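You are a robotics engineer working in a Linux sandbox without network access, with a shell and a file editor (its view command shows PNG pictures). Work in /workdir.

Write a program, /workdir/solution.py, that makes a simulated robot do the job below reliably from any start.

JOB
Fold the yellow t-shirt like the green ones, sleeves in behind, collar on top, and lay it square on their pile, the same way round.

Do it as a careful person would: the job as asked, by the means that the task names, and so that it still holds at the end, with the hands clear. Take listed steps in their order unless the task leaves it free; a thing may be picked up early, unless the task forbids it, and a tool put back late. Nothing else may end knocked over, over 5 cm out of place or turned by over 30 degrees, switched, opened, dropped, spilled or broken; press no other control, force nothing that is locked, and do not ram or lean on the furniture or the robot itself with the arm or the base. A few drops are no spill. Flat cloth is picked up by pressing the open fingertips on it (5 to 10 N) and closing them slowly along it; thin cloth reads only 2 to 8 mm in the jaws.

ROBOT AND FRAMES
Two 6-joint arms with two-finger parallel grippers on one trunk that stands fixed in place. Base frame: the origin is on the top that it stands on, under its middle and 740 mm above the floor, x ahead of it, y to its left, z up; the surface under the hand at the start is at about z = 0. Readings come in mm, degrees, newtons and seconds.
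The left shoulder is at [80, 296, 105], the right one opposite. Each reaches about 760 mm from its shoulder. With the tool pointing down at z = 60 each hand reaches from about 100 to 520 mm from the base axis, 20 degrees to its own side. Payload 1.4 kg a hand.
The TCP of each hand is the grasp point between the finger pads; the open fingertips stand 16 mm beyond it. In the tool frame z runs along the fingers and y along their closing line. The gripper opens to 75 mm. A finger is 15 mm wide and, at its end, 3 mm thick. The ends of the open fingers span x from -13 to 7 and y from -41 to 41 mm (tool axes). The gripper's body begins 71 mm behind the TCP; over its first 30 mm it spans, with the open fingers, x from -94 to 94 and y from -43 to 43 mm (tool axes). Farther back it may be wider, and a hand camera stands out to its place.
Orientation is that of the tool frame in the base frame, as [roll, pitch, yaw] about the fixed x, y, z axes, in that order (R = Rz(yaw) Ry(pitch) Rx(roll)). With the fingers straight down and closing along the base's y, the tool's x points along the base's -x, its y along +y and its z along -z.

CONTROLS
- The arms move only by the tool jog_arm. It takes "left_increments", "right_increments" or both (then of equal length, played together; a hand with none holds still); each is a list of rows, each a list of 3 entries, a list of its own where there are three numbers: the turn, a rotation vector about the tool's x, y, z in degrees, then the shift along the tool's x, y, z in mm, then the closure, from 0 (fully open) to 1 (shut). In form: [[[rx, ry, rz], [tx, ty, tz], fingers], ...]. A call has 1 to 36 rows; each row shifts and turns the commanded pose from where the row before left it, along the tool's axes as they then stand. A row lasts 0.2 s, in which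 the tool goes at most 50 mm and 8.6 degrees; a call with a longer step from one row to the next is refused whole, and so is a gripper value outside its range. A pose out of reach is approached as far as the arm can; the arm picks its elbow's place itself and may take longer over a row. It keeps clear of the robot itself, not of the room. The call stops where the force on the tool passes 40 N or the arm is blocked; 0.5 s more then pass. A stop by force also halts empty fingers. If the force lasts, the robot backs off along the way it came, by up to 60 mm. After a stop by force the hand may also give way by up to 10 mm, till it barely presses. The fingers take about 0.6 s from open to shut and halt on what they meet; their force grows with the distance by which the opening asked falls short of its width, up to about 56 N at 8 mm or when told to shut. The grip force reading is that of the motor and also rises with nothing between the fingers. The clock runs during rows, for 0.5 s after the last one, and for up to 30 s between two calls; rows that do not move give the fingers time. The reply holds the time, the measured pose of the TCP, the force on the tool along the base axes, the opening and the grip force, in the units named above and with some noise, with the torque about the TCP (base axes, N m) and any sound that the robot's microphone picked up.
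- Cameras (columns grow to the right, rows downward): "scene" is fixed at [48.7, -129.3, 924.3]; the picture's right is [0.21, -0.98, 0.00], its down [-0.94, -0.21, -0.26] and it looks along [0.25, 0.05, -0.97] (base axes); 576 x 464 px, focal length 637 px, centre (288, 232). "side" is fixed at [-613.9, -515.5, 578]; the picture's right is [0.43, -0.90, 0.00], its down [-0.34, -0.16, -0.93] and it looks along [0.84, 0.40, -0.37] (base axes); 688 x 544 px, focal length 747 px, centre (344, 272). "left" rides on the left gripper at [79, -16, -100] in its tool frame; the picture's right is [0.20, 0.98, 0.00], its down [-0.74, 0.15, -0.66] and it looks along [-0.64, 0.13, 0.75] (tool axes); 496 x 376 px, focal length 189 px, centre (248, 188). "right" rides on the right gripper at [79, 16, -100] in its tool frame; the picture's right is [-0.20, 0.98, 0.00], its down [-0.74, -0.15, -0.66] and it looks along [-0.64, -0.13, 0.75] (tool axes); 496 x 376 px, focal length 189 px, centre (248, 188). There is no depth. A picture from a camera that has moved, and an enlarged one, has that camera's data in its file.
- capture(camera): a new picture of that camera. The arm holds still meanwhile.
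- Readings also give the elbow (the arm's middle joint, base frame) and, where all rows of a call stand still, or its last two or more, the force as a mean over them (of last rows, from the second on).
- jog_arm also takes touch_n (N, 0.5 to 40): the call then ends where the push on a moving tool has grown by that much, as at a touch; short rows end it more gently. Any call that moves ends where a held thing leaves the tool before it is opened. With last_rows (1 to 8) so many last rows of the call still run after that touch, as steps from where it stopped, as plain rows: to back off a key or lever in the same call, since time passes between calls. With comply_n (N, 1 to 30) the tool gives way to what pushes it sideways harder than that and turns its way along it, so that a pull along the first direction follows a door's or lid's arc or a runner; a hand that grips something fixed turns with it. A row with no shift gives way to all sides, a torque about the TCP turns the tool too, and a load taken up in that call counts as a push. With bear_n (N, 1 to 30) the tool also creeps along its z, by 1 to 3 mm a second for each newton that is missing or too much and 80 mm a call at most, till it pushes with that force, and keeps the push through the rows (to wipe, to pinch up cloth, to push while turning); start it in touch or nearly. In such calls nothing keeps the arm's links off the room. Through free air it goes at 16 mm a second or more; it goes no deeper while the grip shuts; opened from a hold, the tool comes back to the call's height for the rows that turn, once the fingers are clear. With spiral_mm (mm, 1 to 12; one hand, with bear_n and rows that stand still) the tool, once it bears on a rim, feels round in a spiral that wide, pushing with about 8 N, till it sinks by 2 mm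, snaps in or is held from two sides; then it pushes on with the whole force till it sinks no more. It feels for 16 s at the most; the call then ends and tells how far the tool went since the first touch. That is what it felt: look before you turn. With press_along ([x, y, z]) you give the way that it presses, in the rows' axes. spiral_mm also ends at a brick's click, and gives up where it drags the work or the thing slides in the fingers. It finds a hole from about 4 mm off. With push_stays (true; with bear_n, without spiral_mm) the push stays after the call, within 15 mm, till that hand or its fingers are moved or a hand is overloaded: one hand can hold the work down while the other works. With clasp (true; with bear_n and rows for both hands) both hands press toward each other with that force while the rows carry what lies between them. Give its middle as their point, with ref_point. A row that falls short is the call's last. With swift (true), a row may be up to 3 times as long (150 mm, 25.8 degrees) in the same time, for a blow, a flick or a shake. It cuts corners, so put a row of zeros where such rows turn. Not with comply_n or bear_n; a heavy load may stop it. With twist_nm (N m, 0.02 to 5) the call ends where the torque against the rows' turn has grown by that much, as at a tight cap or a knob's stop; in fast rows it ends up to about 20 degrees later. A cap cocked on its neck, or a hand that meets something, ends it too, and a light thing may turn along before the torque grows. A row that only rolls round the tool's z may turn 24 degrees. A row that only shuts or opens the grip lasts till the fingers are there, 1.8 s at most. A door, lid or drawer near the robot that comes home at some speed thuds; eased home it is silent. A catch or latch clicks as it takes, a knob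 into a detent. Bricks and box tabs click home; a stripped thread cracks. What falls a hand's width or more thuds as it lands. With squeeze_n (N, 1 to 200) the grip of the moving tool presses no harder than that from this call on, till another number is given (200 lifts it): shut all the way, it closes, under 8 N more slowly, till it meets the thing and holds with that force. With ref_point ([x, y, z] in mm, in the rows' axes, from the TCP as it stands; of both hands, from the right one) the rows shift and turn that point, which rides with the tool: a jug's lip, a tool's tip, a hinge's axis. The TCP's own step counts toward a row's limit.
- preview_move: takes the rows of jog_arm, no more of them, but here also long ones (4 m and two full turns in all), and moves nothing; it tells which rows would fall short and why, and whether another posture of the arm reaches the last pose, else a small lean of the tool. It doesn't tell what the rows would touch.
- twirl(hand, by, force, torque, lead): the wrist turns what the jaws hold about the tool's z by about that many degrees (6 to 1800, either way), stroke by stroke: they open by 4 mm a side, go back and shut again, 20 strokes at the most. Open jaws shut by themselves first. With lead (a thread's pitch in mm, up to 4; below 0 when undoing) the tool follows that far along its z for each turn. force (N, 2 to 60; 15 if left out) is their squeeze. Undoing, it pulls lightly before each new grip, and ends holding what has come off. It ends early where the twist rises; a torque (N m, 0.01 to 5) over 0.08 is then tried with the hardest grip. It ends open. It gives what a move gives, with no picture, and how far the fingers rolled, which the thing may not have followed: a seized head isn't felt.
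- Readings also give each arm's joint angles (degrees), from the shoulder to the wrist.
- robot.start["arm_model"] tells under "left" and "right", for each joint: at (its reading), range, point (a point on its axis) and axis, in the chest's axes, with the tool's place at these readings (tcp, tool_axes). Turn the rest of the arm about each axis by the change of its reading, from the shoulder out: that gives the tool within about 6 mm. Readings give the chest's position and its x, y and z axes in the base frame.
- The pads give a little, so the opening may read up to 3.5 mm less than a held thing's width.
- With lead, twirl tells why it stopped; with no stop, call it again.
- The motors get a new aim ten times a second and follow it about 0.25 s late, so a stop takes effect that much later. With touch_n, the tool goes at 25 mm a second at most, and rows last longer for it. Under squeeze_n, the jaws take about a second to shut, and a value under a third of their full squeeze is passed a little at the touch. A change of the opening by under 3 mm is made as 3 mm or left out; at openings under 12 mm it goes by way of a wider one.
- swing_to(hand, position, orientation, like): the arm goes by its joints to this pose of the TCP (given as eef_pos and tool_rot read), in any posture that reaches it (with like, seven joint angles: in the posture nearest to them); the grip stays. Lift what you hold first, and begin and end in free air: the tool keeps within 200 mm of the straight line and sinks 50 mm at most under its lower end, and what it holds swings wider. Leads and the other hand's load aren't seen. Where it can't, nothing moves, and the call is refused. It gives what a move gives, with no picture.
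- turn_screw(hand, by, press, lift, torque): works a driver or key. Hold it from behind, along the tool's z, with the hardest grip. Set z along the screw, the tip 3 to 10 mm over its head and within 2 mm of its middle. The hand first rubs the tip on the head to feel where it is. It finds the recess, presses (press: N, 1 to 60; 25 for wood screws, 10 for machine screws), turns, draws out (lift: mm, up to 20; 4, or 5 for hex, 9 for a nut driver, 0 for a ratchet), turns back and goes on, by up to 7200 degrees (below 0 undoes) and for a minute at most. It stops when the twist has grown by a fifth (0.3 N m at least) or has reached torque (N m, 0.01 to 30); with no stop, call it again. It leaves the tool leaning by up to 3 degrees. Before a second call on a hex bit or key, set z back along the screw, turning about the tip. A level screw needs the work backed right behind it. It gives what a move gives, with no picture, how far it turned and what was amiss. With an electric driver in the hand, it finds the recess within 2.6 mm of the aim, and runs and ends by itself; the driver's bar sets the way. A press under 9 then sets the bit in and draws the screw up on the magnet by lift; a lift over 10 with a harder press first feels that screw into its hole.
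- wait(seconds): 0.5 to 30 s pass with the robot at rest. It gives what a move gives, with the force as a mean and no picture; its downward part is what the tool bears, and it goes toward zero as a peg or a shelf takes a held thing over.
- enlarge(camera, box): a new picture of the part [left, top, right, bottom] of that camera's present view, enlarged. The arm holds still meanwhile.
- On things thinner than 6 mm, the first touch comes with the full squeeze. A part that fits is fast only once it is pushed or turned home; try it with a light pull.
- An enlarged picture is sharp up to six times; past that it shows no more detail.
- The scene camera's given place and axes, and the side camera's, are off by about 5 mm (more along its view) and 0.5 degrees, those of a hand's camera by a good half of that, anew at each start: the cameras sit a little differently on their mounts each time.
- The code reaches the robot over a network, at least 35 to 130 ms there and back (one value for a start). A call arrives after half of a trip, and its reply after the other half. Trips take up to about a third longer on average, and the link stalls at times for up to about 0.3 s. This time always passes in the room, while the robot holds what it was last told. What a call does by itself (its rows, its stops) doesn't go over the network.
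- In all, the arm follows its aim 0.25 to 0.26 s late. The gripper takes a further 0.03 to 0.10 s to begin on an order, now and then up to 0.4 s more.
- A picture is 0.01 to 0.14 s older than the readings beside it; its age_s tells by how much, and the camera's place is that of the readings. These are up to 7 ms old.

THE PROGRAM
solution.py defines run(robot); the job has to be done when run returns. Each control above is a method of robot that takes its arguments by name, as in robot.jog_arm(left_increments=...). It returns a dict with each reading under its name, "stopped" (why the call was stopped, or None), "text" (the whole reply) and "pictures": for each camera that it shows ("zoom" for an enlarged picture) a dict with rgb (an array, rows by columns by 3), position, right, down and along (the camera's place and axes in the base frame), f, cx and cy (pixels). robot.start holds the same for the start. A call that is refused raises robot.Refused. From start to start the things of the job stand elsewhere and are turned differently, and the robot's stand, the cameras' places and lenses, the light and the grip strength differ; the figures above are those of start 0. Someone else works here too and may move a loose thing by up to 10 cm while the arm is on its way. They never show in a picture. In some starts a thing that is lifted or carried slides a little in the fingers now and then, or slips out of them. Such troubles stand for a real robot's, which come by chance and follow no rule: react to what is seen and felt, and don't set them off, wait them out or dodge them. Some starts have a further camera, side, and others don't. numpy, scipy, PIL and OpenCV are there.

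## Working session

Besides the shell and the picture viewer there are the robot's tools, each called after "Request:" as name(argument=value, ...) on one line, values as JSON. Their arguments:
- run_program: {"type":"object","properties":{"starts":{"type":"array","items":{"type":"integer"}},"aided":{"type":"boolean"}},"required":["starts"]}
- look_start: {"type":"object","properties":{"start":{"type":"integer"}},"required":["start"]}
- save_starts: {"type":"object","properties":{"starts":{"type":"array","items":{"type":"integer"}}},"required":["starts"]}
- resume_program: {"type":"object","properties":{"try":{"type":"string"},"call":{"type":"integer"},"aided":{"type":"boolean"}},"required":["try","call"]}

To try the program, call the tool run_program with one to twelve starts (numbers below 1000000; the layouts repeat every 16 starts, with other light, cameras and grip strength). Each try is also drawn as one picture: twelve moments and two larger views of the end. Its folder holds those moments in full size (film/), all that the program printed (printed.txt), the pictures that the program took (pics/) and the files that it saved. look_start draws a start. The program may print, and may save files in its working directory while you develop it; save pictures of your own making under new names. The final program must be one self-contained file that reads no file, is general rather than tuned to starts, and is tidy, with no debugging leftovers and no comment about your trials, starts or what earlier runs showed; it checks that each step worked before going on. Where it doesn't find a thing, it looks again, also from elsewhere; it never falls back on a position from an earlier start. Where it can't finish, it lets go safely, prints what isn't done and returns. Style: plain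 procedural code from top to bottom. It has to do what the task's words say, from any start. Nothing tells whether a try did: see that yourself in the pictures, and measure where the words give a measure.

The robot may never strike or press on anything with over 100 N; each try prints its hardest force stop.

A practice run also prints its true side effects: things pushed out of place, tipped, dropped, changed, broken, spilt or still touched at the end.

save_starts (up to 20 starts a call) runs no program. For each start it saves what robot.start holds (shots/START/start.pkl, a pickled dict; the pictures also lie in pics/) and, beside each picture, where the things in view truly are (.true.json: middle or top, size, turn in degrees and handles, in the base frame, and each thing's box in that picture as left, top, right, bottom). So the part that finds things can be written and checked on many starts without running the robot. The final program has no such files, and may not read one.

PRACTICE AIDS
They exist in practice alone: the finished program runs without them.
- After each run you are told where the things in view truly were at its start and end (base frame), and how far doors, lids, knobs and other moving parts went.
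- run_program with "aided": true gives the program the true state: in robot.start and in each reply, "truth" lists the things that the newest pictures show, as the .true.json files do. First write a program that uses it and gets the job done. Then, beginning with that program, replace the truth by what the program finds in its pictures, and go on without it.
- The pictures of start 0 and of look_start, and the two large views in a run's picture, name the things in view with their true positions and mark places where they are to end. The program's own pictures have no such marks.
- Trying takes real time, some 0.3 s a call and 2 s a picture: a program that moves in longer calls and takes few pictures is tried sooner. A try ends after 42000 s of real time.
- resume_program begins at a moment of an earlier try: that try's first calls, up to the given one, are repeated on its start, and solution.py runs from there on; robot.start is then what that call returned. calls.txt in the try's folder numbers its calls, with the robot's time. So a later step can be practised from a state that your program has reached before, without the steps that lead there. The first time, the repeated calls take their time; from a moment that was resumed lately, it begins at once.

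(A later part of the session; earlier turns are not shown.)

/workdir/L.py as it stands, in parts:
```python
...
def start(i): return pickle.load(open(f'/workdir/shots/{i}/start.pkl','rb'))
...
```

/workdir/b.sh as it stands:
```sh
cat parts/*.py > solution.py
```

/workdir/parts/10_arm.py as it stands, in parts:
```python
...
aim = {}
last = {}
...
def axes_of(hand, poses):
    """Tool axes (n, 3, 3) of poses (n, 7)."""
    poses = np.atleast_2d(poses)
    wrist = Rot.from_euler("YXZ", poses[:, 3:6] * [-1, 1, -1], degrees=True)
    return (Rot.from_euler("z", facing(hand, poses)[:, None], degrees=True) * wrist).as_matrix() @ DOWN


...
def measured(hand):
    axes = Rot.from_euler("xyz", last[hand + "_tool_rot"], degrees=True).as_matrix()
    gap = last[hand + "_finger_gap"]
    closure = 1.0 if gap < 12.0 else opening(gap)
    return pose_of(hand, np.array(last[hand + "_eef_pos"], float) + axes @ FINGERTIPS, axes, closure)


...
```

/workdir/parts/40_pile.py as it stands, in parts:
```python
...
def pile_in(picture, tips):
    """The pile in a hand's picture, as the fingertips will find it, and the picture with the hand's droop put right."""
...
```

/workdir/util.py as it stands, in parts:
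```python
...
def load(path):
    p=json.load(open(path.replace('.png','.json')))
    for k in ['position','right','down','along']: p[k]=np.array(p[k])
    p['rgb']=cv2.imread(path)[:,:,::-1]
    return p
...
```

```bash
cd /workdir && cat parts/40_pile.py parts/50_spread.py parts/60_fold.py
```

```text
# ---------------------------------------------------------------- the pile
# A folded shirt is known by its middle and the direction to its collar.

PILE_TOP = 40.0
FOLDED = np.array([228.0, 186.0])
PILE_CORNER = np.array([112.0, 88.0])
HALF_TOP = np.array([[-110.0, 0.0], [-109.0, 76.0], [-99.0, 86.0], [88.0, 89.0], [98.0, 63.0], [110.0, 50.0], [100.0, 24.0], [98.0, 0.0]])


def rays_to_plane(picture, pixels, z):
    """Where pixels (n, 2) lie on a level plane."""
    slopes = (pixels - [picture["cx"], picture["cy"]]) / picture["f"]
    rays = slopes @ np.array([picture["right"], picture["down"]], float) + picture["along"]
    position = np.asarray(picture["position"], float)
    return position[:2] + rays[:, :2] * ((z - position[2]) / np.minimum(rays[:, 2:], -1e-3))


def green_mask(colours, shown):
    """Where the green cloth is, and where there is light enough to tell."""
    light = colours.sum(-1)
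    r, g, b = np.moveaxis(np.log(colours + 4.0), -1, 0)
    lit = shown & (light > 0.3 * np.percentile(light[shown], 70))
    return (g - r > np.percentile((g - r)[lit], 20.0) + 0.25) & (g - b > 0.04), lit


def green_top(picture):
    """The upper face of the pile: places that it covers, places of its print, and pixels of its free edge."""
    colours, shown = sample(picture, GRID, PILE_TOP)
    if (shown & on_table(GRID)).sum() < 5000:
        return None
    greenish, lit = green_mask(colours, shown & on_table(GRID))
    green, light = largest_patch(lit & greenish), colours.sum(-1)
    if green.sum() * CELL ** 2 < 5000.0:
        return None
    blue = lit & (colours[..., 2] > 1.16 * colours[..., 1]) & ndimage.binary_dilation(green, iterations=8)
    top = largest_patch(green & (light > 0.72 * np.median(light[green])) | ndimage.binary_dilation(blue, iterations=2))
    hidden = ~shown | ndimage.binary_opening(~lit & ~greenish, iterations=3)
    free = top & ~ndimage.binary_erosion(top) & ~ndimage.binary_dilation(hidden, iterations=4)
    if blue.sum() < 30 or free.sum() < 60:
        return None
    return GRID[top], GRID[blue], project(picture, np.column_stack([GRID[free], np.full(free.sum(), PILE_TOP)]))[0][::2]


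def pile_corner(picture, tips, axis):
    """Where the right corner of the pile's crease lies, as the fingertips will find it; None if it doesn't show."""
    steps = np.arange(-140.0, 140.0, CELL)
    colours, shown = sample(picture, tips[:2] + steps[:, None, None] * axis + steps[None, :, None] * left_of(axis), PILE_TOP - 4.0)
    greenish, lit = green_mask(colours, shown)
    green = largest_patch(greenish & lit)
    columns = np.flatnonzero(green.any(0))
    if len(columns) < 25:
        return None
    return tips[:2] + np.median(steps[np.argmax(green[:, columns[10:40]], axis=0)]) * axis + steps[columns[0]] * left_of(axis)


def off_outline(points, middle, axis):
    """How far points lie from the outline of a folded shirt."""
    local = np.stack([(points - middle) @ axis, np.abs((points - middle) @ left_of(axis))], 1)
    return segment_distance(local[:, None], HALF_TOP[:-1], HALF_TOP[1:]).min(1)


def pile_in(picture, tips):
    """The pile in a hand's picture, as the fingertips will find it, and the picture with the hand's droop put right."""
    top = green_top(picture)
    if top is None:
        return None
    covered, printed, edge = top

    def drooped(x):
        turn = np.array([x[3], x[4], 0.0])
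        lever = np.asarray(picture["position"], float) - tips
        return remounted(picture, np.concatenate([Rot.from_rotvec(turn, degrees=True).apply(lever) - lever + x[5] * UP, turn]))

    def misfit(x):
        off = off_outline(rays_to_plane(drooped(x), edge, PILE_TOP), x[:2], toward(x[2]))
        return np.concatenate([off / 4.0, x[3:] / [3.0, 3.0, 10.0]])

    middle = covered.mean(0)
    guess = heading(middle - printed.mean(0))
    fits = [optimize.least_squares(misfit, [*middle, guess + turn, 0.0, 0.0, 0.0], loss="soft_l1", f_scale=0.7, max_nfev=25)
            for turn in (-40.0, 0.0, 40.0)]
    x = min(fits, key=lambda fit: fit.cost).x
    return {"middle": x[:2], "axis": toward(x[2]), "whole": len(covered) * CELL ** 2 / 36000.0,
            "misfit": 4.0 * np.percentile(misfit(x)[:-3], 80), "picture": drooped(x), "x": x}


# ---------------------------------------------------------------- spreading the shirt out
# The shirt is laid face down between the robot and the wall, with its hem toward the wall.

OUT = room["wall"][0][:2]
ALONG = -left_of(OUT)
MIDDLE, HEM = 213.0, 430.0


def spot(along, out):
    return along * ALONG + out * OUT


def look(robot):
    """The yellow shirt as it lies; if the scene camera misses it, the other cameras are tried."""
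    for camera in ("scene", "scene", "side", "right"):
        if camera == "right":
            move(robot, {"right": route_to("right", view_of(spot(MIDDLE, 150.0)), 150.0)}, speed=300.0)
        try:
            reply = robot.capture(camera=camera)
        except robot.Refused:
            continue
        picture = reply["pictures"][camera]
        shirt = shirt_in(remounted(picture, room["scene error"]) if camera == "scene" else picture)
        told(reply)  # DEV
        if shirt:
            return shirt
    raise Unfinished("the yellow t-shirt can't be seen")


def face_up(shirt):
    return len(shirt["print"]) * CELL ** 2 > 300.0


def hem_corners(shirt):
    """The hem's left and right corners, if the hem lies open toward the wall."""
    a, b = (shirt["outline"][np.argmax(shirt["outline"] @ (OUT + k * ALONG))] for k in (-0.8, 0.8))
    axis = -left_of(unit(b - a))
    ends = edges_along(shirt["points"], 0.5 * (a + b), -left_of(axis), np.arange(-110.0, 111.0, 10.0))[:, 0]
    widths = np.diff(edges_along(shirt["points"], 0.5 * (a + b), axis, [50.0, 90.0, 130.0]))
    log("  hem", round(np.linalg.norm(b - a)), np.abs(ends).max().round(), widths.round().ravel(), round(heading(-axis)))  # DEV
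    if 255.0 < np.linalg.norm(b - a) < 345.0 and (np.abs(ends) < 40.0).all() and (np.abs(widths - 305.0) < 45.0).all():
        return a, b
    return None


def lies_flat(shirt):
    """The body's frame if the shirt lies spread out where it can be folded, else None."""
    if shirt["area"] < 120000.0:
        return None
    body = body_frame(shirt, -OUT)
    widths = np.diff(edges_along(shirt["points"], body["hem"], body["axis"], np.arange(40.0, 230.0, 20.0)))
    log("  flat", round(shirt["area"] / 1e3), round(body["width"]), round(body["length"]), np.abs(widths - body["width"]).max().round(), (body["hem"] @ np.array([ALONG, OUT]).T).round(), round(heading(-body["axis"])))  # DEV
    in_place = abs(body["hem"] @ ALONG - MIDDLE) < 30.0 and abs(body["hem"] @ OUT - HEM) < 28.0 and -body["axis"] @ OUT > 0.985
    whole = 298.0 < body["width"] < 340.0 and 405.0 < body["length"] < 450.0 and (np.abs(widths - body["width"]) < 24.0).all()
    return body if in_place and whole else None


def loose_end(shirt):
    """A place just inside the deepest notch of a heap's outline, where a loose end lies over the rest."""
    sides = spatial.ConvexHull(shirt["outline"]).equations
    depths = -(shirt["outline"] @ sides[:, :2].T + sides[:, 2])
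    notch = np.argmax(depths.min(1))
    return shirt["outline"][notch] - 19.0 * sides[np.argmin(depths[notch]), :2]


def tip_of(shirt, way):
    """A place to pinch at the shirt's farthest end in a direction, and the way from there into the cloth."""
    tip = shirt["outline"][np.argmax(shirt["outline"] @ way)]
    inward = unit(shirt["points"][np.linalg.norm(shirt["points"] - tip, axis=1) < 60.0].mean(0) - tip)
    return tip + 22.0 * inward, inward


def draw_out(robot):
    """Hangs the shirt from the right hand and lays it down long, so that its far end lies before the left hand."""
    ways = [(aim["right"][:2], 120.0), (spot(235.0, 174.0), 420.0), (spot(172.0, 253.0), 510.0),
            (spot(95.0, 360.0), 490.0), (spot(371.0, -21.0), 25.0)]
    return carry(robot, {"right": [held_at("right", xy, z) for xy, z in ways]}, 260.0)


def span():
    return np.linalg.norm(measured("left")[:2] - measured("right")[:2])


def abreast(width, *places):
    """Routes that keep the hands side by side, a width apart, through places (way out from the robot, height)."""
    return {h: [held_at(h, spot(MIDDLE - 0.5 * s * width, out), z) for out, z in places] for h, s in SIDE.items()}


def lay_by_ends(robot):
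    """Takes the far end with the left hand, hangs the shirt between the hands and lays it down toward the robot."""
    shirt = look(robot)
    xy, inward = tip_of(shirt, unit(shirt["points"].mean(0) - aim["right"][:2]))
    if not take_hold(robot, grips_for({"left": (xy, heading(inward), 90.0, None)}), {"left": inward}, at_edge=False):
        return
    width = np.clip(span() - 20.0, 200.0, 410.0)
    if not carry(robot, abreast(width, (275.0, 300.0), (400.0, 380.0), (420.0, 360.0)), 240.0, rest=2):
        return
    lag = width - span()
    while width < 402.0 and width - span() < lag + 9.0:
        width += 16.0
        if not carry(robot, abreast(width, (420.0, 360.0)), 120.0):
            return
        log("  widen", round(width), round(span()), last["left_force"], last["right_force"])  # DEV
    width = min(width, span() + lag)
    routes = abreast(width, (395.0, 340.0))
    if carry(robot, {h: routes[h] + end for h, end in abreast(width - 20.0, (115.0, 22.0)).items()}, 260.0):
        let_go(robot)


def lay_by_hem(robot, corners):
    """Hangs the shirt from its hem's corners and lays it down away from the robot."""
    across = unit(corners[1] - corners[0])
    inward = {h: unit(s * across - left_of(across)) for h, s in SIDE.items()}
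    wishes = {h: (corner + 22.0 * inward[h], heading(left_of(across)), 90.0, None) for h, corner in zip(SIDE, corners)}
    held = take_hold(robot, grips_for(wishes), inward, at_edge=False)
    if held is None:
        return
    width = min(span() + 4.0, 278.0)
    routes = {h: [held_at(h, aim[h][:2] - 20.0 * OUT, 80.0)] + r for h, r in abreast(width, (250.0, 400.0), (75.0, 480.0)).items()}
    if not carry(robot, routes, 260.0, rest=2):
        return
    routes = abreast(width, (HEM - 420.0, 450.0), (HEM - 36.0, 48.0), (HEM - 16.0, 12.0))
    for hand, route in routes.items():
        hold = held[hand][0]
        for pose in route[1:]:
            pose[2] += hold[2] + max(droop_of(hand, pose) - droop_of(hand, hold), 0.0)
    if carry(robot, routes, 260.0):
        let_go(robot, {hand: 8.0 * OUT for hand in SIDE})


def take_loose_end(robot, shirt):
    """Pinches the loose end on top of the heap, lightly at first and deeper each time that it stays empty."""
    xy = loose_end(shirt)
    for z in (18.0, 12.0, 6.0):
        pinch(robot, grips_for({"right": (xy, facing("right", xy) + 90.0, 45.0, None)}, z) or {}, gap=45.0, clear=60.0, press=False)
        if holds("right"):
            return
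        let_go(robot, gap=40.0, hands=["right"], stay=True)


def spread_out(robot, heaped):
    """Brings the shirt to lie flat and face down. Returns how it is seen and its body's frame."""
    hangs, by_hem = 0, 0
    while hangs < 9:
        shirt = look(robot)
        log("LOOK", last["time"], "area", round(shirt["area"] / 1e3), "print", len(shirt["print"]))  # DEV
        body = None if face_up(shirt) else lies_flat(shirt)
        if body:
            return shirt, body
        corners = None if by_hem == 3 or by_hem and face_up(shirt) else hem_corners(shirt)
        if corners:
            by_hem += 1
            lay_by_hem(robot, corners)
            continue
        if heaped and not hangs:
            take_loose_end(robot, shirt)
        else:
            same_end = hangs % 3 == int(heaped) and not face_up(shirt)
            xy, inward = tip_of(shirt, unit((ALONG if same_end else -ALONG) - 0.4 * OUT))
            take_hold(robot, grips_for({"right": (xy, heading(inward), 90.0, None)}), {"right": inward}, at_edge=False)
        hangs, by_hem = hangs + 1, 0
        if holds("right") and draw_out(robot):
            lay_by_ends(robot)
        let_go(robot)
    raise Unfinished("the shirt would not spread out flat")


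# ---------------------------------------------------------------- folding
# The sides are folded in farther at the hem, where they lie over each other; so the lower half stays hidden behind the upper.

def crease_at(stations):
    """How far from the body's middle line the sides are folded."""
    return np.interp(stations, [0.0, 385.0], [68.0, 95.0])


def side_edge(shirt, body, side, stations):
    """How far from the body's middle line the cloth ends on one side (1 left of the axis, -1 right)."""
    return side * edges_along(shirt["points"], body["hem"], body["axis"], stations)[:, int(side > 0)]


def hem_edge(shirt, body, offsets):
    """The station at which the cloth begins, at offsets to the left of the body's middle line."""
    return np.nanmedian(edges_along(shirt["points"], body["hem"], -left_of(body["axis"]), -np.asarray(offsets))[:, 0])


def near_hem(shirt, body, side):
    """The place on one side's edge that lies a finger's width from the hem: its station and its offset."""
    offset = side_edge(shirt, body, side, [28.0])[0]
    station = np.clip(np.nan_to_num(hem_edge(shirt, body, [side * (offset - 20.0)])) + 18.0, 5.0, 60.0)
    return station, side_edge(shirt, body, side, [station])[0]


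def on_sleeve(shirt, body, side):
    """The place on one sleeve's edge by which it takes the shoulder along: its station and its offset."""
    stations = np.arange(280.0, 345.0, 5.0)
    offsets = side_edge(shirt, body, side, stations)
    places = body["hem"] + np.outer(stations, body["axis"]) + np.outer(side * (offsets - 10.0), left_of(body["axis"]))
    near_mast = np.maximum(118.0 - np.linalg.norm(places, axis=1), 0.0)
    best = np.nanargmax(offsets + 0.6 * stations - 5.0 * near_mast)
    return stations[best], offsets[best]


def fold_in(robot, body, side, places, stay=False):
    """Folds one side's edge in over the back. places: hand -> (station, offset) on that edge."""
    out = side * left_of(body["axis"])
    wishes = {h: (body["hem"] + station * body["axis"] + (offset - 20.0) * out, heading(out), 30.0, None)
              for h, (station, offset) in places.items()}
    held = take_hold(robot, grips_for(wishes), {hand: -out for hand in places})
    if held is None:
        return
    routes = {}
    for hand, (station, offset) in places.items():
        hold, depth = held[hand]
        beyond = offset - crease_at(station)
        routes[hand] = arc(hand, hold, -max(2.0 * (beyond - depth), beyond + 14.0) * out, 10.0 if station < 200.0 else 14.0, tip=30.0)
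    if carry(robot, routes, 140.0):
        let_go(robot, {hand: -18.0 * out for hand in places}, gap=20.0, hands=list(places), stay=stay)


def fold_sides(robot, shirt, body):
    """Folds both sides with their sleeves in behind. Returns the strip as it is seen, or None if it is not straight."""
    fold_in(robot, body, -1.0, {"left": near_hem(shirt, body, -1.0), "right": on_sleeve(shirt, body, -1.0)})
    shirt = look(robot)
    if room["variant"] % 2:  # DEV
        fold_in(robot, body, 1.0, {"left": near_hem(shirt, body, 1.0), "right": on_sleeve(shirt, body, 1.0)})  # DEV
    else:  # DEV
        fold_in(robot, body, 1.0, {"right": near_hem(shirt, body, 1.0)}, stay=True)
        fold_in(robot, body, 1.0, {"right": on_sleeve(shirt, body, 1.0)})
    stations = np.arange(15.0, body["length"] - 30.0, 5.0)
    for tucks_left in range(2, -1, -1):
        shirt = look(robot)
        offsets = np.nan_to_num([side_edge(shirt, body, side, stations) for side in (-1.0, 1.0)])
        log("STRIP", last["time"], offsets[:, ::8].round().astype(int).tolist(), offsets.max(1).round())  # DEV
        excess = offsets - np.interp(stations, [0.0, 200.0], [92.0, 108.0])
        if excess.max() <= 0.0 or not tucks_left:
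            break
        which, k = np.unravel_index(np.argmax(excess), excess.shape)
        fold_in(robot, body, 2.0 * which - 1.0, {"left" if stations[k] < 200.0 else "right": (stations[k], offsets[which, k])})
    return shirt if excess.max() < 6.0 and np.median(offsets.sum(0)[stations > 220.0]) > FOLDED[1] - 24.0 else None


def fold_hem_up(robot, strip, body):
    """Folds the strip's lower part up over its back. Returns how the folded shirt is seen and its box, or None."""
    axis, across = body["axis"], left_of(body["axis"])
    middle = np.nanmedian(edges_along(strip["points"], body["hem"], axis, np.arange(20.0, 61.0, 10.0)).mean(1))
    offset = middle + np.clip(middle, -8.0, 8.0)
    start = hem_edge(strip, body, offset + np.array([-8.0, 0.0, 8.0]))
    crease = np.percentile((strip["points"] - body["hem"]) @ axis, 99.5) - FOLDED[0] - 14.0
    xy = body["hem"] + (start + 30.0) * axis + offset * across
    log("HALF", last["time"], round(middle), round(start), round(crease))  # DEV
    held = take_hold(robot, grips_for({"left": (xy, heading(axis), 0.0, xy + 300.0 * axis)}), {"left": axis}, depth=30.0, gap=48.0)
    if held is None:
        return None
    hold, depth = held["left"]
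    if not carry(robot, {"left": arc("left", hold, 2.0 * (crease - start - depth) * axis, 30.0, tip=20.0)}, 170.0):
        return None
    show("  half", ["left"])  # DEV
    let_go(robot, {"left": 18.0 * axis}, gap=24.0)
    folded = look(robot)
    return folded, box_of(folded, axis)
```

```bash
cd /workdir && cat parts/70_stack.py parts/80_job.py; cat mock.py t.py; cat sv.py
```

```text
# ---------------------------------------------------------------- onto the pile
# The folded shirt is turned face up on the table and then drawn onto the pile by one corner of its crease.

TRAIL = 190.0


def corners_of(middle, axis):
    """A face-up folded shirt's corners: at the collar left and right, at the crease right and left."""
    signs = np.array([[1.0, 1.0], [1.0, -1.0], [-1.0, -1.0], [-1.0, 1.0]])
    return middle + (0.5 * signs * FOLDED) @ np.array([axis, left_of(axis)])


def view_of(xy):
    """The pose from which the right hand's camera sees all round a place from above."""
    steps = np.arange(-200.0, 201.0, 50.0)
    ranges = (xy[0] + steps, xy[1] + steps, (170.0, 230.0, 290.0), np.arange(-15.0, 50.0, 15.0), np.arange(-30.0, 31.0, 15.0),
              np.arange(-90.0, 91.0, 45.0), (opening(14.0),))
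    poses = np.stack(np.meshgrid(*ranges, indexing="ij"), -1).reshape(-1, 7)
    axes, lens = axes_of("right", poses), room["right lens"]
    rim = np.array([[*(xy + 170.0 * toward(a)), PILE_TOP] for a in np.arange(0.0, 360.0, 30.0)])
    pixels, depth = project(lens, (rim - poses[:, None, :3]) @ axes)
    column, row = np.abs(pixels[..., 0] - lens["cx"]), pixels[..., 1] - lens["cy"]
    seen = (depth > 50.0) & (column < lens["cx"] - 25.0) & (row > 15.0 - lens["cy"]) & (row < np.minimum(0.9 * column - 25.0, 70.0))
    sight = poses[:, :3] + axes @ lens["position"] - [*xy, PILE_TOP]
    cost = 25.0 * (~seen).sum(1) + np.degrees(np.arccos(sight[:, 2] / np.linalg.norm(sight, axis=1)))
    cost += np.linalg.norm(sight, axis=1) / 20.0 + 0.04 * np.abs(poses[:, 5]) + 0.1 * np.abs(poses[:, 4])
    poses = poses[np.argsort(cost)[:6000]]
    return poses[np.argmax(slack("right", poses) >= 4.0)]


def look_from(robot, pose):
    """A picture of the right hand's camera from a pose."""
    move(robot, {"right": route_to("right", pose, 150.0)}, speed=300.0, rest=2)
    reply = robot.capture(camera="right")
    told(reply)  # DEV
    return reply["pictures"]["right"]


def find_pile(robot):
    """The pile, with the pose from which it was seen from above."""
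    for guess in (spot(590.0, 60.0), spot(600.0, -130.0), spot(600.0, 250.0), spot(400.0, 100.0)):
        for _ in range(3):
            pose = view_of(guess)
            pile = pile_in(look_from(robot, pose), measured("right")[:3])
            if pile is None:
                break
            log("PILE", last["time"], pose.round(), pile["x"].round(1), round(pile["whole"], 2), round(pile["misfit"], 1))  # DEV
            if pile["whole"] > 0.85 and pile["misfit"] < 6.0 and np.linalg.norm(pile["middle"] - guess) < 70.0:
                return {**pile, "view": pose}
            guess = pile["middle"]
    raise Unfinished("the pile of green t-shirts can't be seen")


def tow_line(middle, axis, pile, grip):
    """Where the drawn corner has to go for the shirt to trail square onto the pile: places, directions, steering angles.

    grip tells how far that corner is held behind the shirt's middle and to the right of it."""
    first, final = (unit(-grip[0] * way - grip[1] * left_of(way)) for way in (axis, pile["axis"]))
    behind = TRAIL - np.linalg.norm(grip)
    a, b = middle - behind * first, pile["middle"] - behind * final
    curve = interpolate.CubicHermiteSpline([0.0, 1.0], [a, b], np.linalg.norm(b - a) * np.array([first, final]))
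    s = np.linspace(0.0, 1.0, 17)
    way, bend = curve(s, 1), curve(s, 2)
    speed = np.linalg.norm(way, axis=1)
    steering = np.degrees(np.arctan(TRAIL * (way[:, 0] * bend[:, 1] - way[:, 1] * bend[:, 0]) / speed ** 3))
    return curve(s) + TRAIL * way / speed[:, None], way / speed[:, None], steering


def turning_routes(held, box, middle, axis, grip):
    """Routes that hang the folded shirt by its crease, and routes that then lay it face up with this middle and axis."""
    length, apart = grip[0] + 0.5 * box["size"][0], np.linalg.norm(held["left"][:2] - held["right"][:2])
    turn = wrap(heading(axis) - heading(-box["axis"]))
    hang, lay = {}, {}
    for hand, hold in held.items():
        end = middle - grip[0] * axis + (apart * (hand == "left") - grip[1]) * left_of(axis)
        hang[hand] = [carried(hand, hold, hold[:2] + back * box["axis"], z, upright)
                      for back, z, upright in ((0.0, 22.0, 0.0), (50.0, 140.0, 0.6), (70.0, length + 40.0, 1.0))]
        hang[hand].append(carried(hand, hold, end + (length + 15.0) * axis, length + 45.0, turn=turn))
        lowest = 26.0 if hand == "left" else 36.0
        lay[hand] = [tipped(hand, carried(hand, hold, end + share * (length + 10.0) * axis, lowest + share * (length + 20.0 - lowest), turn=turn), -axis, tip)
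                     for share, tip in ((1.0, 0.0), (0.5, 10.0), (0.2, 16.0), (0.0, 20.0))]
    return leaned_apart(hang), leaned_apart(lay)


def best_turning(held, box, pile, grip):
    """Where to lay the shirt face up so that it is best in line with the pile: middle, axis and the routes."""
    ranked = []
    for along, out, turn in np.stack(np.meshgrid(np.arange(180.0, 511.0, 30.0), np.arange(170.0, 391.0, 20.0), np.arange(-32.0, 33.0, 8.0)), -1).reshape(-1, 3):
        middle, axis = spot(along, out), toward(heading(OUT) + turn)
        corners = corners_of(middle, axis)
        apart = np.abs((corners - pile["middle"]) @ np.array([pile["axis"], left_of(pile["axis"])]).T) - 0.5 * FOLDED
        if (corners @ OUT).max() < room["wall"][1] - 45.0 and (apart.max(1) > [60.0, 30.0, 0.0, 50.0]).all():
            steering = np.abs(tow_line(middle, axis, pile, grip)[2])
            ranked.append((steering.max() + steering[10:].mean() + 0.15 * abs(turn) + 0.03 * np.linalg.norm(middle - spot(MIDDLE + 60.0, 280.0)), middle, axis))
    for _, middle, axis in sorted(ranked, key=lambda r: r[0]):
        turn = wrap(heading(axis) - heading(-box["axis"]))
        ends = {h: within_reach(h, [carried(h, held[h], middle + k * axis + 70.0 * s * left_of(axis), z, turn=turn)
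                                    for k, z in ((-100.0, 20.0), (135.0, 265.0))]) for h, s in SIDE.items()}
        if min(slack(h, ends[h]).min() for h in SIDE) < 0.0 or arms_apart(ends["left"], ends["right"]).min() < -60.0:
            continue
        routes = turning_routes(held, box, middle, axis, grip)
        poses = {h: np.array(routes[0][h][2:] + routes[1][h]) for h in SIDE}
        if min(slack(h, poses[h]).min() for h in SIDE) >= 0.0 and arms_apart(poses["left"], poses["right"]).min() >= ELBOW_ROOM - 6.0:
            log("TURN", (middle @ np.array([ALONG, OUT]).T).round(), round(heading(axis)), tow_line(middle, axis, pile, grip)[2][::4].round(), [poses[h][k].round() for k in (1, -1) for h in SIDE])  # DEV
            return middle, axis, routes
    return spot(MIDDLE, 280.0), OUT, turning_routes(held, box, spot(MIDDLE, 280.0), OUT, grip)


def towing_route(hold, turned, middle, axis, pile, grip):
    """Waypoints that draw the held corner up over the pile's edge and down at its place."""
    places, ways, _ = tow_line(middle, axis, pile, grip)
    gone = np.concatenate([[0.0], np.cumsum(np.linalg.norm(np.diff(places, axis=0), axis=1))])
    heights = PILE_TOP + np.minimum(np.minimum(5.0 + 1.2 * gone, 52.0), 14.0 + 0.35 * (gone[-1] - gone))
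    route = []
    for xy, z, way, share in zip(places[1:], heights[1:], ways[1:], gone[1:] / gone[-1]):
        turn = wrap(heading(way) - heading(ways[0]))
        route.append(tipped("right", carried("right", hold, xy, z, turn=turn + turned + 30.0 * share), way, 25.0))
    return np.array([changed(pose, spin=np.clip(pose[5], -105.0, 105.0)) for pose in route])


def tow(robot, route, pile, grip):
    """Draws the shirt along a route; its end is set right by where the hand's camera finds the pile's corner."""
    frame = np.array([pile["axis"], left_of(pile["axis"])])
    to_go = np.linalg.norm(route[:, :2] - route[-1, :2], axis=1)
    pause = np.argmax(to_go < 75.0) + 1
    if not carry(robot, {"right": route[:pause]}, 120.0):
        return False
    for least in (0.0, 7.0):
        corner = pile_corner(robot.capture(camera="right")["pictures"]["right"], measured("right")[:3], pile["axis"])
        if corner is not None:
            pile = {**pile, "middle": corner + PILE_CORNER @ frame}
        miss = pile["middle"] - grip @ frame - measured("right")[:2]
        log("  tow", corner is not None, pile["middle"].round(), (frame @ miss).round(), measured("right")[:3].round())  # DEV
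        if np.linalg.norm(miss) > least and not carry(robot, {"right": [changed(route[-1], aim["right"][:2] + miss)]}, 90.0):
            return False
    return True


def turn_onto_pile(robot, folded, box, pile):
    """Turns the folded shirt face up and draws it onto the pile. False if it was not taken or was lost on the way."""
    across = left_of(box["axis"])
    frame = {"hem": box["middle"], "axis": box["axis"]}
    wishes, offsets = {}, {}
    for hand, side in SIDE.items():
        edge = side_edge(folded, frame, -side, 30.0 - 0.5 * box["size"][:1])[0]
        offsets[hand] = -side * (edge - 17.0)
        station = hem_edge(folded, frame, offsets[hand] + np.array([-6.0, 0.0, 6.0]))
        log("  crease", hand, round(station), round(edge))  # DEV
        wishes[hand] = (box["middle"] + offsets[hand] * across + (station + 26.0) * box["axis"], heading(box["axis"]), 15.0,
                        spot(MIDDLE, 380.0) if hand == "left" else pile["middle"])
    held = take_hold(robot, grips_for(wishes), {hand: box["axis"] for hand in SIDE}, depth=26.0, gap=42.0)
    if held is None:
        return False
    held = {hand: hold for hand, (hold, _) in held.items()}
    grip = np.array([0.5 * box["size"][0] - 8.0, offsets["right"]])
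    middle, axis, (hang, lay) = best_turning(held, box, pile, grip)
    if not carry(robot, hang, 200.0, rest=1):
        return False
    robot.capture(camera="right")  # DEV
    if not carry(robot, lay, 170.0):
        return False
    show("  turned")  # DEV
    let_go(robot, {"left": -16.0 * axis}, gap=24.0, hands=["left"])
    told(robot.capture(camera="scene"))  # DEV
    if not tow(robot, towing_route(held["right"], wrap(heading(axis) - heading(-box["axis"])), middle, axis, pile, grip), pile, grip):
        return False
    show("  placed", ["right"])  # DEV
    robot.capture(camera="right")  # DEV
    let_go(robot, {"right": -16.0 * unit(grip[0] * pile["axis"] + grip[1] * left_of(pile["axis"]))}, gap=24.0, hands=["right"], stay=True)
    return True


# ---------------------------------------------------------------- the job

def get_ready(robot):
    """Takes in how the arms and the cameras stand, and clears the view of the table."""
    last.update(robot.start)
    for hand in SIDE:
        aim[hand] = measured(hand)
    pictures = robot.start["pictures"]
    room["scene"], room["scene error"] = pictures["scene"], scene_error(pictures["scene"])
    axes, picture = axes_of("right", aim["right"])[0], pictures["right"]
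    room["right lens"] = {**picture, "position": (np.asarray(picture["position"], float) - aim["right"][:3]) @ axes,
                          **{k: np.asarray(picture[k], float) @ axes for k in ("right", "down", "along")}}
    let_go(robot)


def do_job(robot):
    get_ready(robot)
    room["variant"] = variant(robot)  # DEV
    for attempt in range(3):
        shirt, body = spread_out(robot, heaped=attempt == 0)
        strip = fold_sides(robot, shirt, body)
        if strip is None:
            log("BAD STRIP"); strip = look(robot)
        folded = fold_hem_up(robot, strip, body)
        if folded is None: return
        boxed(folded[1])
        pile = find_pile(robot)
        if not turn_onto_pile(robot, *folded, pile): return
        picture = look_from(robot, pile["view"])
        shirt = shirt_in({**pile["picture"], "rgb": picture["rgb"]}, PILE_TOP + 12.0)
        box = box_of(shirt, pile["axis"]); boxed(box)
        log("FINAL", ((box["middle"] - pile["middle"]) @ np.array([pile["axis"], left_of(pile["axis"])]).T).round(), round(wrap(heading(box["axis"]) - heading(pile["axis"]))))
        let_go(robot)
        return


def run(robot):
    try:
        do_job(robot)
    except Unfinished as why:
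        let_go(robot)
        log("UNFINISHED", why)  # DEV
        print("Not done:", why)
from util import load
import glob, pickle, sys, os, numpy as np
from scipy.spatial.transform import Rotation as Rot
PILE=[[449,-400,-61],[397,-492,-24],[500,-366,-57],[450,-426,-71],[472,-367,-62],[474,-321,-73],[525,-378,-11],[406,-432,-29],[475,-325,-52],[524,-372,-68],[470,-387,-26],[469,-441,-32]]
class Mock:
    class Refused(Exception): pass
    def __init__(s,i,truths=(),pics=()):
        s.pics=[load(p) if isinstance(p,str) else p for p in pics]
        s.start=pickle.load(open(f'/workdir/shots/{i}/start.pkl','rb')); s.start['truth']=[dict(name='green',centre=PILE[i][:2]+[31],yaw=PILE[i][2])]; s.r=dict(s.start); s.truths=list(truths)
        s.P={h:[np.array(s.r[h+'_eef_pos']),Rot.from_euler('xyz',s.r[h+'_tool_rot'],degrees=True)] for h in ('left','right')}
    def jog_arm(s,swift=False,**k):
        n=0
        for h in s.P:
            for t,sh,c in k.get(h+'_increments',[]):
                assert np.linalg.norm(t)<=(25.8 if swift else 8.6) and np.linalg.norm(sh)<=(150 if swift else 50),(t,sh)
                s.P[h][0]=s.P[h][0]+s.P[h][1].apply(sh); s.P[h][1]=s.P[h][1]*Rot.from_rotvec(t,degrees=True)
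                s.r[h+'_finger_gap']=max(2,75*(1-c))
            n=max(n,len(k.get(h+'_increments',[])))
            s.r[h+'_eef_pos']=list(s.P[h][0]+[0,0,max(0,3-(s.P[h][0]+s.P[h][1].apply([-3,0,16]))[2])]); s.r[h+'_tool_rot']=list(s.P[h][1].as_euler('xyz',degrees=True))
        assert 0<n<=36
        s.r['time']=round(s.r['time']+0.2*n+0.6,1); return dict(s.r)
    def wait(s,seconds): return dict(s.r)
    def swing_to(s,hand,position,orientation):
        s.P[hand]=[np.array(position),Rot.from_euler('xyz',orientation,degrees=True)]; s.r[hand+'_eef_pos']=list(position); s.r[hand+'_tool_rot']=list(orientation); return dict(s.r)
    def capture(s,camera):
        r=dict(s.r)
        if camera in s.P: r['pictures']={camera:hand_pic(s,camera)}
        if s.truths and camera=='scene':
            T=s.truths.pop(0); r['truth']=[dict(name='yellow',own_corners=T[:4],neck=T[4],lies_open=0,top_z=0)]
        return r
    def enlarge(s,camera,box):
        r=dict(s.r)
        if camera=='side': return r
        r['pictures']={'zoom':(s.pics.pop(0) if len(s.pics)>1 else s.pics[0]) if s.pics else s.start['pictures'][camera]}; return r
def test(i,truths,pics=(),path='/workdir/solution.py'):
    os.makedirs('/tmp/m',exist_ok=True); os.chdir('/tmp/m'); open('log.txt','w').close()
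    g={}; exec(open(path).read(),g); m=Mock(i,truths,pics); g['run'](m); print('T',m.r['time']); return open('log.txt').read()

def hand_pic(s,h):
    p=dict(s.start['pictures'][h]); R0=Rot.from_euler('xyz',s.start[h+'_tool_rot'],degrees=True); R=s.P[h][1]*R0.inv()
    p['position']=s.P[h][0]+R.apply(np.array(p['position'])-s.start[h+'_eef_pos'])
    for k in ('right','down','along'): p[k]=R.apply(p[k])
    p['rgb']=np.full_like(p['rgb'],120); return p
def Z(run,k=-1): return sorted(glob.glob(f'/workdir/runs/{run}/pics/*zoom.png'))[k]

import cv2
N=np.array([.7,.714]);TT=np.array([.714,-.7])
def syn(poly):
    from util import proj
    p=dict(position=np.array([300.,0,900]),right=np.array([0,-1.,0]),down=np.array([-1.,0,0]),along=np.array([0,0,-1.]),f=500,cx=350,cy=350)
    im=np.full((700,700,3),(215,180,130),np.uint8); cv2.fillPoly(im,[proj(p,[[*(t*TT+n*N),0] for t,n in poly]).astype(np.int32)],(200,170,70)); p['rgb']=im; return p
def rect(t0,t1,n0,n1): return syn([(t0,n0),(t1,n0),(t1,n1),(t0,n1)])
from mock import *
import sys,time
PILE+= [[493,-341,-45],[450,-528,-41],[449,-374,-75],[479,-364,-40]]
def S(run,k): return load(sorted(glob.glob(f'/workdir/runs/{run}/pics/*zoom.png'))[k])
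def poly_pic(m,pts):
    from util import proj
    p=dict(m.start['pictures']['scene']); p={k:(np.array(v) if k in('position','right','down','along') else v) for k,v in p.items()}
    q0=m.g['remounted'](p,m.g['room']['scene error']); im=np.full(p['rgb'].shape,(215,180,130),np.uint8); cv2.fillPoly(im,[proj(q0,[[*q,0] for q in pts]).astype(np.int32)],(200,170,70)); p['rgb']=im; return p
def green_pic(m,p,i,yellow=False):
    from util import proj
    p={k:(np.array(v) if k in('position','right','down','along') else v) for k,v in p.items()}
    H=m.g['HALF_TOP']; o=np.vstack([H,(H*[1,-1])[::-1]]); d=m.g['toward'](PILE[i][2]+90); F=np.array([d,[-d[1],d[0]]]); im=np.full(p['rgb'].shape,(215,180,130),np.uint8)
    for q,c in ((o,(200,170,70) if yellow else (120,160,120)),(np.array([[-30,-30],[-30,30],[-70,30],[-70,-30]]),(50,70,120))):
        cv2.fillPoly(im,[proj(p,np.c_[q@F+PILE[i][:2],np.full(len(q),40)]).astype(np.int32)],c)
    p['rgb']=im; return p
class M(Mock):
    def capture(s,camera):
        r=dict(s.r); g=s.g
        if camera=='scene':
            k=s.k; s.k+=1; tn=lambda t,n:t*TT+n*N
            import inspect; fr=inspect.stack()[2]; who=fr.function
            if k==0: p=s.start['pictures']['scene']
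            elif k<4:
                j=s.i if s.i<12 and s.i!=8 else 10; p=S(f'016_start{j}',k-1)
                if j!=s.i: p=g['remounted'](p,g['scene_error'](pickle.load(open(f'/workdir/shots/{j}/start.pkl','rb'))['pictures']['scene'])-g['room']['scene error'])
            elif who=='fold_sides':
                b=s.body=fr.frame.f_locals['body']; e=g['remounted']; p=poly_pic(s,[b['hem']+b['axis']*v+g['left_of'](b['axis'])*u for v,u in ((0,70),(0,-70),(420,-98),(420,98))])
            elif who=='fold_hem_up': b=s.body; p=poly_pic(s,[b['hem']+b['axis']*v+g['left_of'](b['axis'])*u for v,u in ((192,83),(192,-83),(420,-98),(420,98))])
            else:
                p=s.start['pictures']['scene']
        elif camera=='right' and s.r['right_eef_pos'][2]>100: p=green_pic(s,hand_pic(s,camera),s.i,'placed' in open('log.txt').read())
        else: p=hand_pic(s,camera)
        r['pictures']={camera:p}; return r
    def enlarge(s,camera,box): return dict(s.r)
def go(i):
    os.makedirs('/tmp/m',exist_ok=True); os.chdir('/tmp/m'); open('log.txt','w').close()
    g={}; exec(compile(open('/workdir/solution.py').read(),'solution.py','exec'),g); m=M(i); m.g=g; m.i=i; m.k=0; t=time.time(); g['run'](m); print('==',i,'T',m.r['time'],'cpu',round(time.time()-t,1)); return open('log.txt').read()
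if __name__=='__main__':
    for i in sys.argv[2:]:
        print('\n'.join(l[:190] for l in go(int(i)).split('\n') if any(k in l for k in sys.argv[1].split(','))))
import sys,glob,re,json
from util import *
# sv.py batch starts : strip, half fold, flipped, final from above (table frame: wall up)
b=sys.argv[1]; ks=sys.argv[2].split(','); idx=[int(i) for i in sys.argv[3].split(',')] if len(sys.argv)>3 else [-3,-2,-1]
OUT=np.array([.70,.714]); AL=np.array([.714,-.70])
def tt(p,t0,t1,n0,n1,s=1.25,z=8):
    N,T=np.meshgrid(np.arange(n1,n0,-s),np.arange(t0,t1,s),indexing='ij')
    P=np.concatenate([N[...,None]*OUT+T[...,None]*AL,np.full(N.shape+(1,),z)],-1)
    uv=proj(p,P).astype(np.float32)
    return cv2.remap(np.ascontiguousarray(p['rgb'][:,:,::-1]),uv[...,0]-.5,uv[...,1]-.5,cv2.INTER_CUBIC)
rows=[]
for k in ks:
    r=glob.glob(f'runs/{b}_start{k}')[0]
    fs=[f for f in sorted(glob.glob(r+'/pics/*_scene.png')) if '/000_' not in f]
    for i in idx:
        im=tt(load(fs[i]),20,420,-20,520,1.4)
        cv2.putText(im,k+' '+fs[i].split('/')[-1][:3],(3,14),0,0.5,(0,0,255),1); rows.append(im)
cv2.imwrite('v/a.png',grid(rows,int(sys.argv[4]) if len(sys.argv)>4 else 6))
```

```bash
cd /workdir && sh b.sh && time python t.py 'REACH,ARMS,NO GRIP,UNFIN,placed,FINAL,BAD' 0 1 2 3 4 5 6 7 8 9 10 11 12 13 14 15 2>&1 | tail -70
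```

```text
Not done: time cap
== 0 T 222.4 cpu 4.0
UNFINISHED time cap
== 1 T 125.8 cpu 3.8
  placed 119.0 r [415,-618,54,10,16,-50] e[0,0,0] gap 2
FINAL [-6.  7.] 1
== 2 T 131.8 cpu 3.0
  placed 124.6 r [450,-481,54,6,25,2] e[0,0,0] gap 2
FINAL [-4.  9.] 1
== 3 T 131.4 cpu 3.1
  placed 124.0 r [371,-527,54,1,25,6] e[0,0,0] gap 2
FINAL [-4. 10.] 0
Not done: time cap
== 4 T 222.2 cpu 3.7
UNFINISHED time cap
== 5 T 125.0 cpu 3.1
  placed 117.8 r [392,-420,54,9,23,25] e[0,0,0] gap 2
FINAL [-6.  7.] 1
== 6 T 133.4 cpu 3.3
REACH right -4.7 [480. 139.  13.  44. -30.   3.   1.]
  placed 125.6 r [570,-497,54,27,18,-44] e[0,0,0] gap 2
FINAL [3. 8.] 0
== 7 T 126.6 cpu 3.4
  placed 119.8 r [416,-559,54,4,19,-40] e[0,0,0] gap 2
FINAL [-7.  7.] -1
== 8 T 131.8 cpu 3.1
REACH right -3.9 [477. 136.  13.  43. -30.   4.   1.]
  placed 124.6 r [437,-446,54,-1,25,1] e[0,0,0] gap 2
FINAL [-4.  7.] 0
== 9 T 125.0 cpu 3.1
  placed 117.8 r [450,-477,54,5,25,14] e[0,0,0] gap 2
FINAL [-7.  9.] 1
== 10 T 131.6 cpu 2.9
REACH right -2.9 [477. 135.  13.  40. -30.   4.   1.]
  placed 124.0 r [485,-513,54,13,21,-33] e[0,0,0] gap 2
FINAL [1. 8.] -1
== 11 T 130.8 cpu 3.4
  placed 123.8 r [472,-568,54,16,21,-33] e[0,0,0] gap 2
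FINAL [-8.  7.] 0
== 12 T 131.4 cpu 3.0
REACH right -2.7 [476. 135.  13.  40. -30.   4.   1.]
  placed 124.0 r [466,-466,54,8,25,-8] e[0,0,0] gap 2
FINAL [-3.  8.] 1
== 13 T 127.2 cpu 3.4
  placed 120.2 r [431,-651,54,21,20,-35] e[0,0,0] gap 2
FINAL [-8.  6.] -1
== 14 T 132.2 cpu 3.1
REACH right -2.9 [477. 135.  13.  40. -30.   4.   1.]
  placed 125.0 r [368,-470,54,6,24,18] e[0,0,0] gap 2
FINAL [-5.  8.] -1
== 15 T 122.6 cpu 3.3
  placed 115.2 r [463,-488,54,7,24,-16] e[0,0,0] gap 2
FINAL [-1.  8.] -1
real	0m53.469s
user	0m52.685s
sys	0m1.237s
```

```bash
cd /workdir && cat L.py util.py | head -60; grep -h "PILE" runs/017_start{1,2,5}/log.txt; ls runs/017_start1/pics | head -80 | tr '\n' ' '; cat runs/017_start1/calls.txt | tail -30 | cut -c1-150
```

```text
import glob,re,pickle,json,numpy as np,cv2
from util import load,grid,top
exec(''.join(open(f).read() for f in sorted(glob.glob('/workdir/parts/[0-7]*.py'))))
def log(*a): print(*a)
def start(i): return pickle.load(open(f'/workdir/shots/{i}/start.pkl','rb'))
def zooms(run): return sorted(glob.glob(f'/workdir/runs/{run}/pics/*zoom.png'))
import numpy as np, cv2, pickle, json
def proj(p,P):
    d=np.asarray(P,float)-p['position']
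    z=d@np.asarray(p['along'])
    return np.stack([p['cx']+p['f']*(d@np.asarray(p['right']))/z,p['cy']+p['f']*(d@np.asarray(p['down']))/z],-1)
def top(p,x0=-100,x1=800,y0=-600,y1=600,s=1.0,z=0):
    X,Y=np.meshgrid(np.arange(x1,x0,-s),np.arange(y1,y0,-s),indexing='ij')
    uv=proj(p,np.stack([X,Y,np.full_like(X,z,dtype=float)],-1)).astype(np.float32)
    return cv2.remap(np.ascontiguousarray(p['rgb'][:,:,::-1]),uv[...,0]-.5,uv[...,1]-.5,cv2.INTER_CUBIC)
def load(path):
    p=json.load(open(path.replace('.png','.json')))
    for k in ['position','right','down','along']: p[k]=np.array(p[k])
    p['rgb']=cv2.imread(path)[:,:,::-1]
    return p
def grid(ims,n):
    h=max(i.shape[0] for i in ims);w=max(i.shape[1] for i in ims)
    ims=[np.pad(i,((0,h-i.shape[0]),(0,w-i.shape[1]),(0,0))) for i in ims]
    while len(ims)%n: ims.append(np.zeros_like(ims[0]))
    return np.vstack([np.hstack(ims[r:r+n]) for r in range(0,len(ims),n)])
def ray(p,u,v,z=0):
    d=p['along']+p['right']*(u-p['cx'])/p['f']+p['down']*(v-p['cy'])/p['f']
    return (p['position']+d*(z-p['position'][2])/d[2])
PILE 125.3 [ 463. -420.  310.   45.   30.   90.    1.] [ 394.3 -494.6   68.1   -1.5    1.9   11.5] 0.87 1.6
PILE 126.9 [ 394. -495.  310.   45.   15.   90.    1.] [ 400.6 -493.8   67.7   -1.     1.1   17.1] 0.95 1.8
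PILE 148.6 [ 463. -420.  310.   45.   30.   90.    1.] [ 538.9 -360.9   31.5   -0.7   -7.8  -12.8] 0.99 1.4
PILE 150.4 [ 539. -411.  310.   45.   30.   90.    1.] [ 500.3 -363.    30.5   -3.    -0.3    9.1] 1.0 1.7
PILE 127.1 [ 463. -420.  310.   45.   30.   90.    1.] [ 477.7 -317.9   16.2    1.6   -0.7   16.6] 0.94 1.5
000_left.json 000_left.png 000_right.json 000_right.png 000_scene.json 000_scene.png 000_side.json 000_side.png 002_scene.json 002_scene.png 009_scene.json 009_scene.png 019_scene.json 019_scene.png 031_scene.json 031_scene.png 034_left.json 034_left.png 035_right.json 035_right.png 038_left.json 038_left.png 044_scene.json 044_scene.png 048_left.json 048_left.png 049_right.json 049_right.png 052_left.json 052_left.png 061_scene.json 061_scene.png 065_left.json 065_left.png 066_right.json 066_right.png 068_left.json 068_left.png 076_scene.json 076_scene.png 078_right.json 078_right.png 080_right.json 080_right.png 083_right.json 083_right.png 091_left.json 091_left.png 092_right.json 092_right.png 095_right.json 095_right.png 105_scene.json 105_scene.png 107_right.json 107_right.png 112_right.json 112_right.png 113_zoom.json 113_zoom.png 62 125.3 s capture
63 126.9 s jog_arm
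64 127.0 s capture
65 129.5 s jog_arm
66 129.5 s capture
67 133.2 s jog_arm
68 134.0 s swing_to
69 134.8 s swing_to
70 136.0 s jog_arm
71 136.8 s jog_arm
72 137.9 s jog_arm
73 138.0 s capture
74 138.0 s capture
75 138.8 s jog_arm
76 139.0 s capture
77 139.8 s jog_arm
78 142.0 s jog_arm
79 146.6 s jog_arm
80 149.1 s jog_arm
81 155.1 s jog_arm
82 158.2 s jog_arm
83 158.3 s capture
84 163.7 s jog_arm
85 163.7 s capture
86 165.3 s jog_arm
87 166.3 s jog_arm
88 168.6 s jog_arm
89 168.7 s capture
90 169.0 s enlarge
91 172.1 s jog_arm
```

```bash
cd /workdir && python - <<'E'
from L import *
for f in ['runs/017_start1/pics/080_right.png','runs/017_start1/pics/078_right.png']:
    p=load(f)
    # tips from camera pose
    ax=np.array([p['right'],p['down'],p['along']])
    s=start(1); last.update(s); aim['right']=measured('right'); A=axes_of('right',aim['right'])[0]; q=s['pictures']['right']
    loc=np.array([q['right'],q['down'],q['along']])@A; R=np.linalg.solve(loc,ax).T
    tips=p['position']-R@((np.array(q['position'])-aim['right'][:3])@A)
    r=pile_in(p,tips); print(tips.round(), None if r is None else (r['x'].round(1),r['whole'],r['misfit']))
E
```

```text
[ 386. -492.  320.] (array([ 400.6, -493.8,   67.7,   -1. ,    1.1,   17.1]), 0.9456666666666667, np.float64(1.7667862012252893))
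[ 454. -418.  314.] (array([ 394.2, -494.6,   68.1,   -1.4,    1.9,   11.5]), 0.8701111111111111, np.float64(1.5903514361292805))
```

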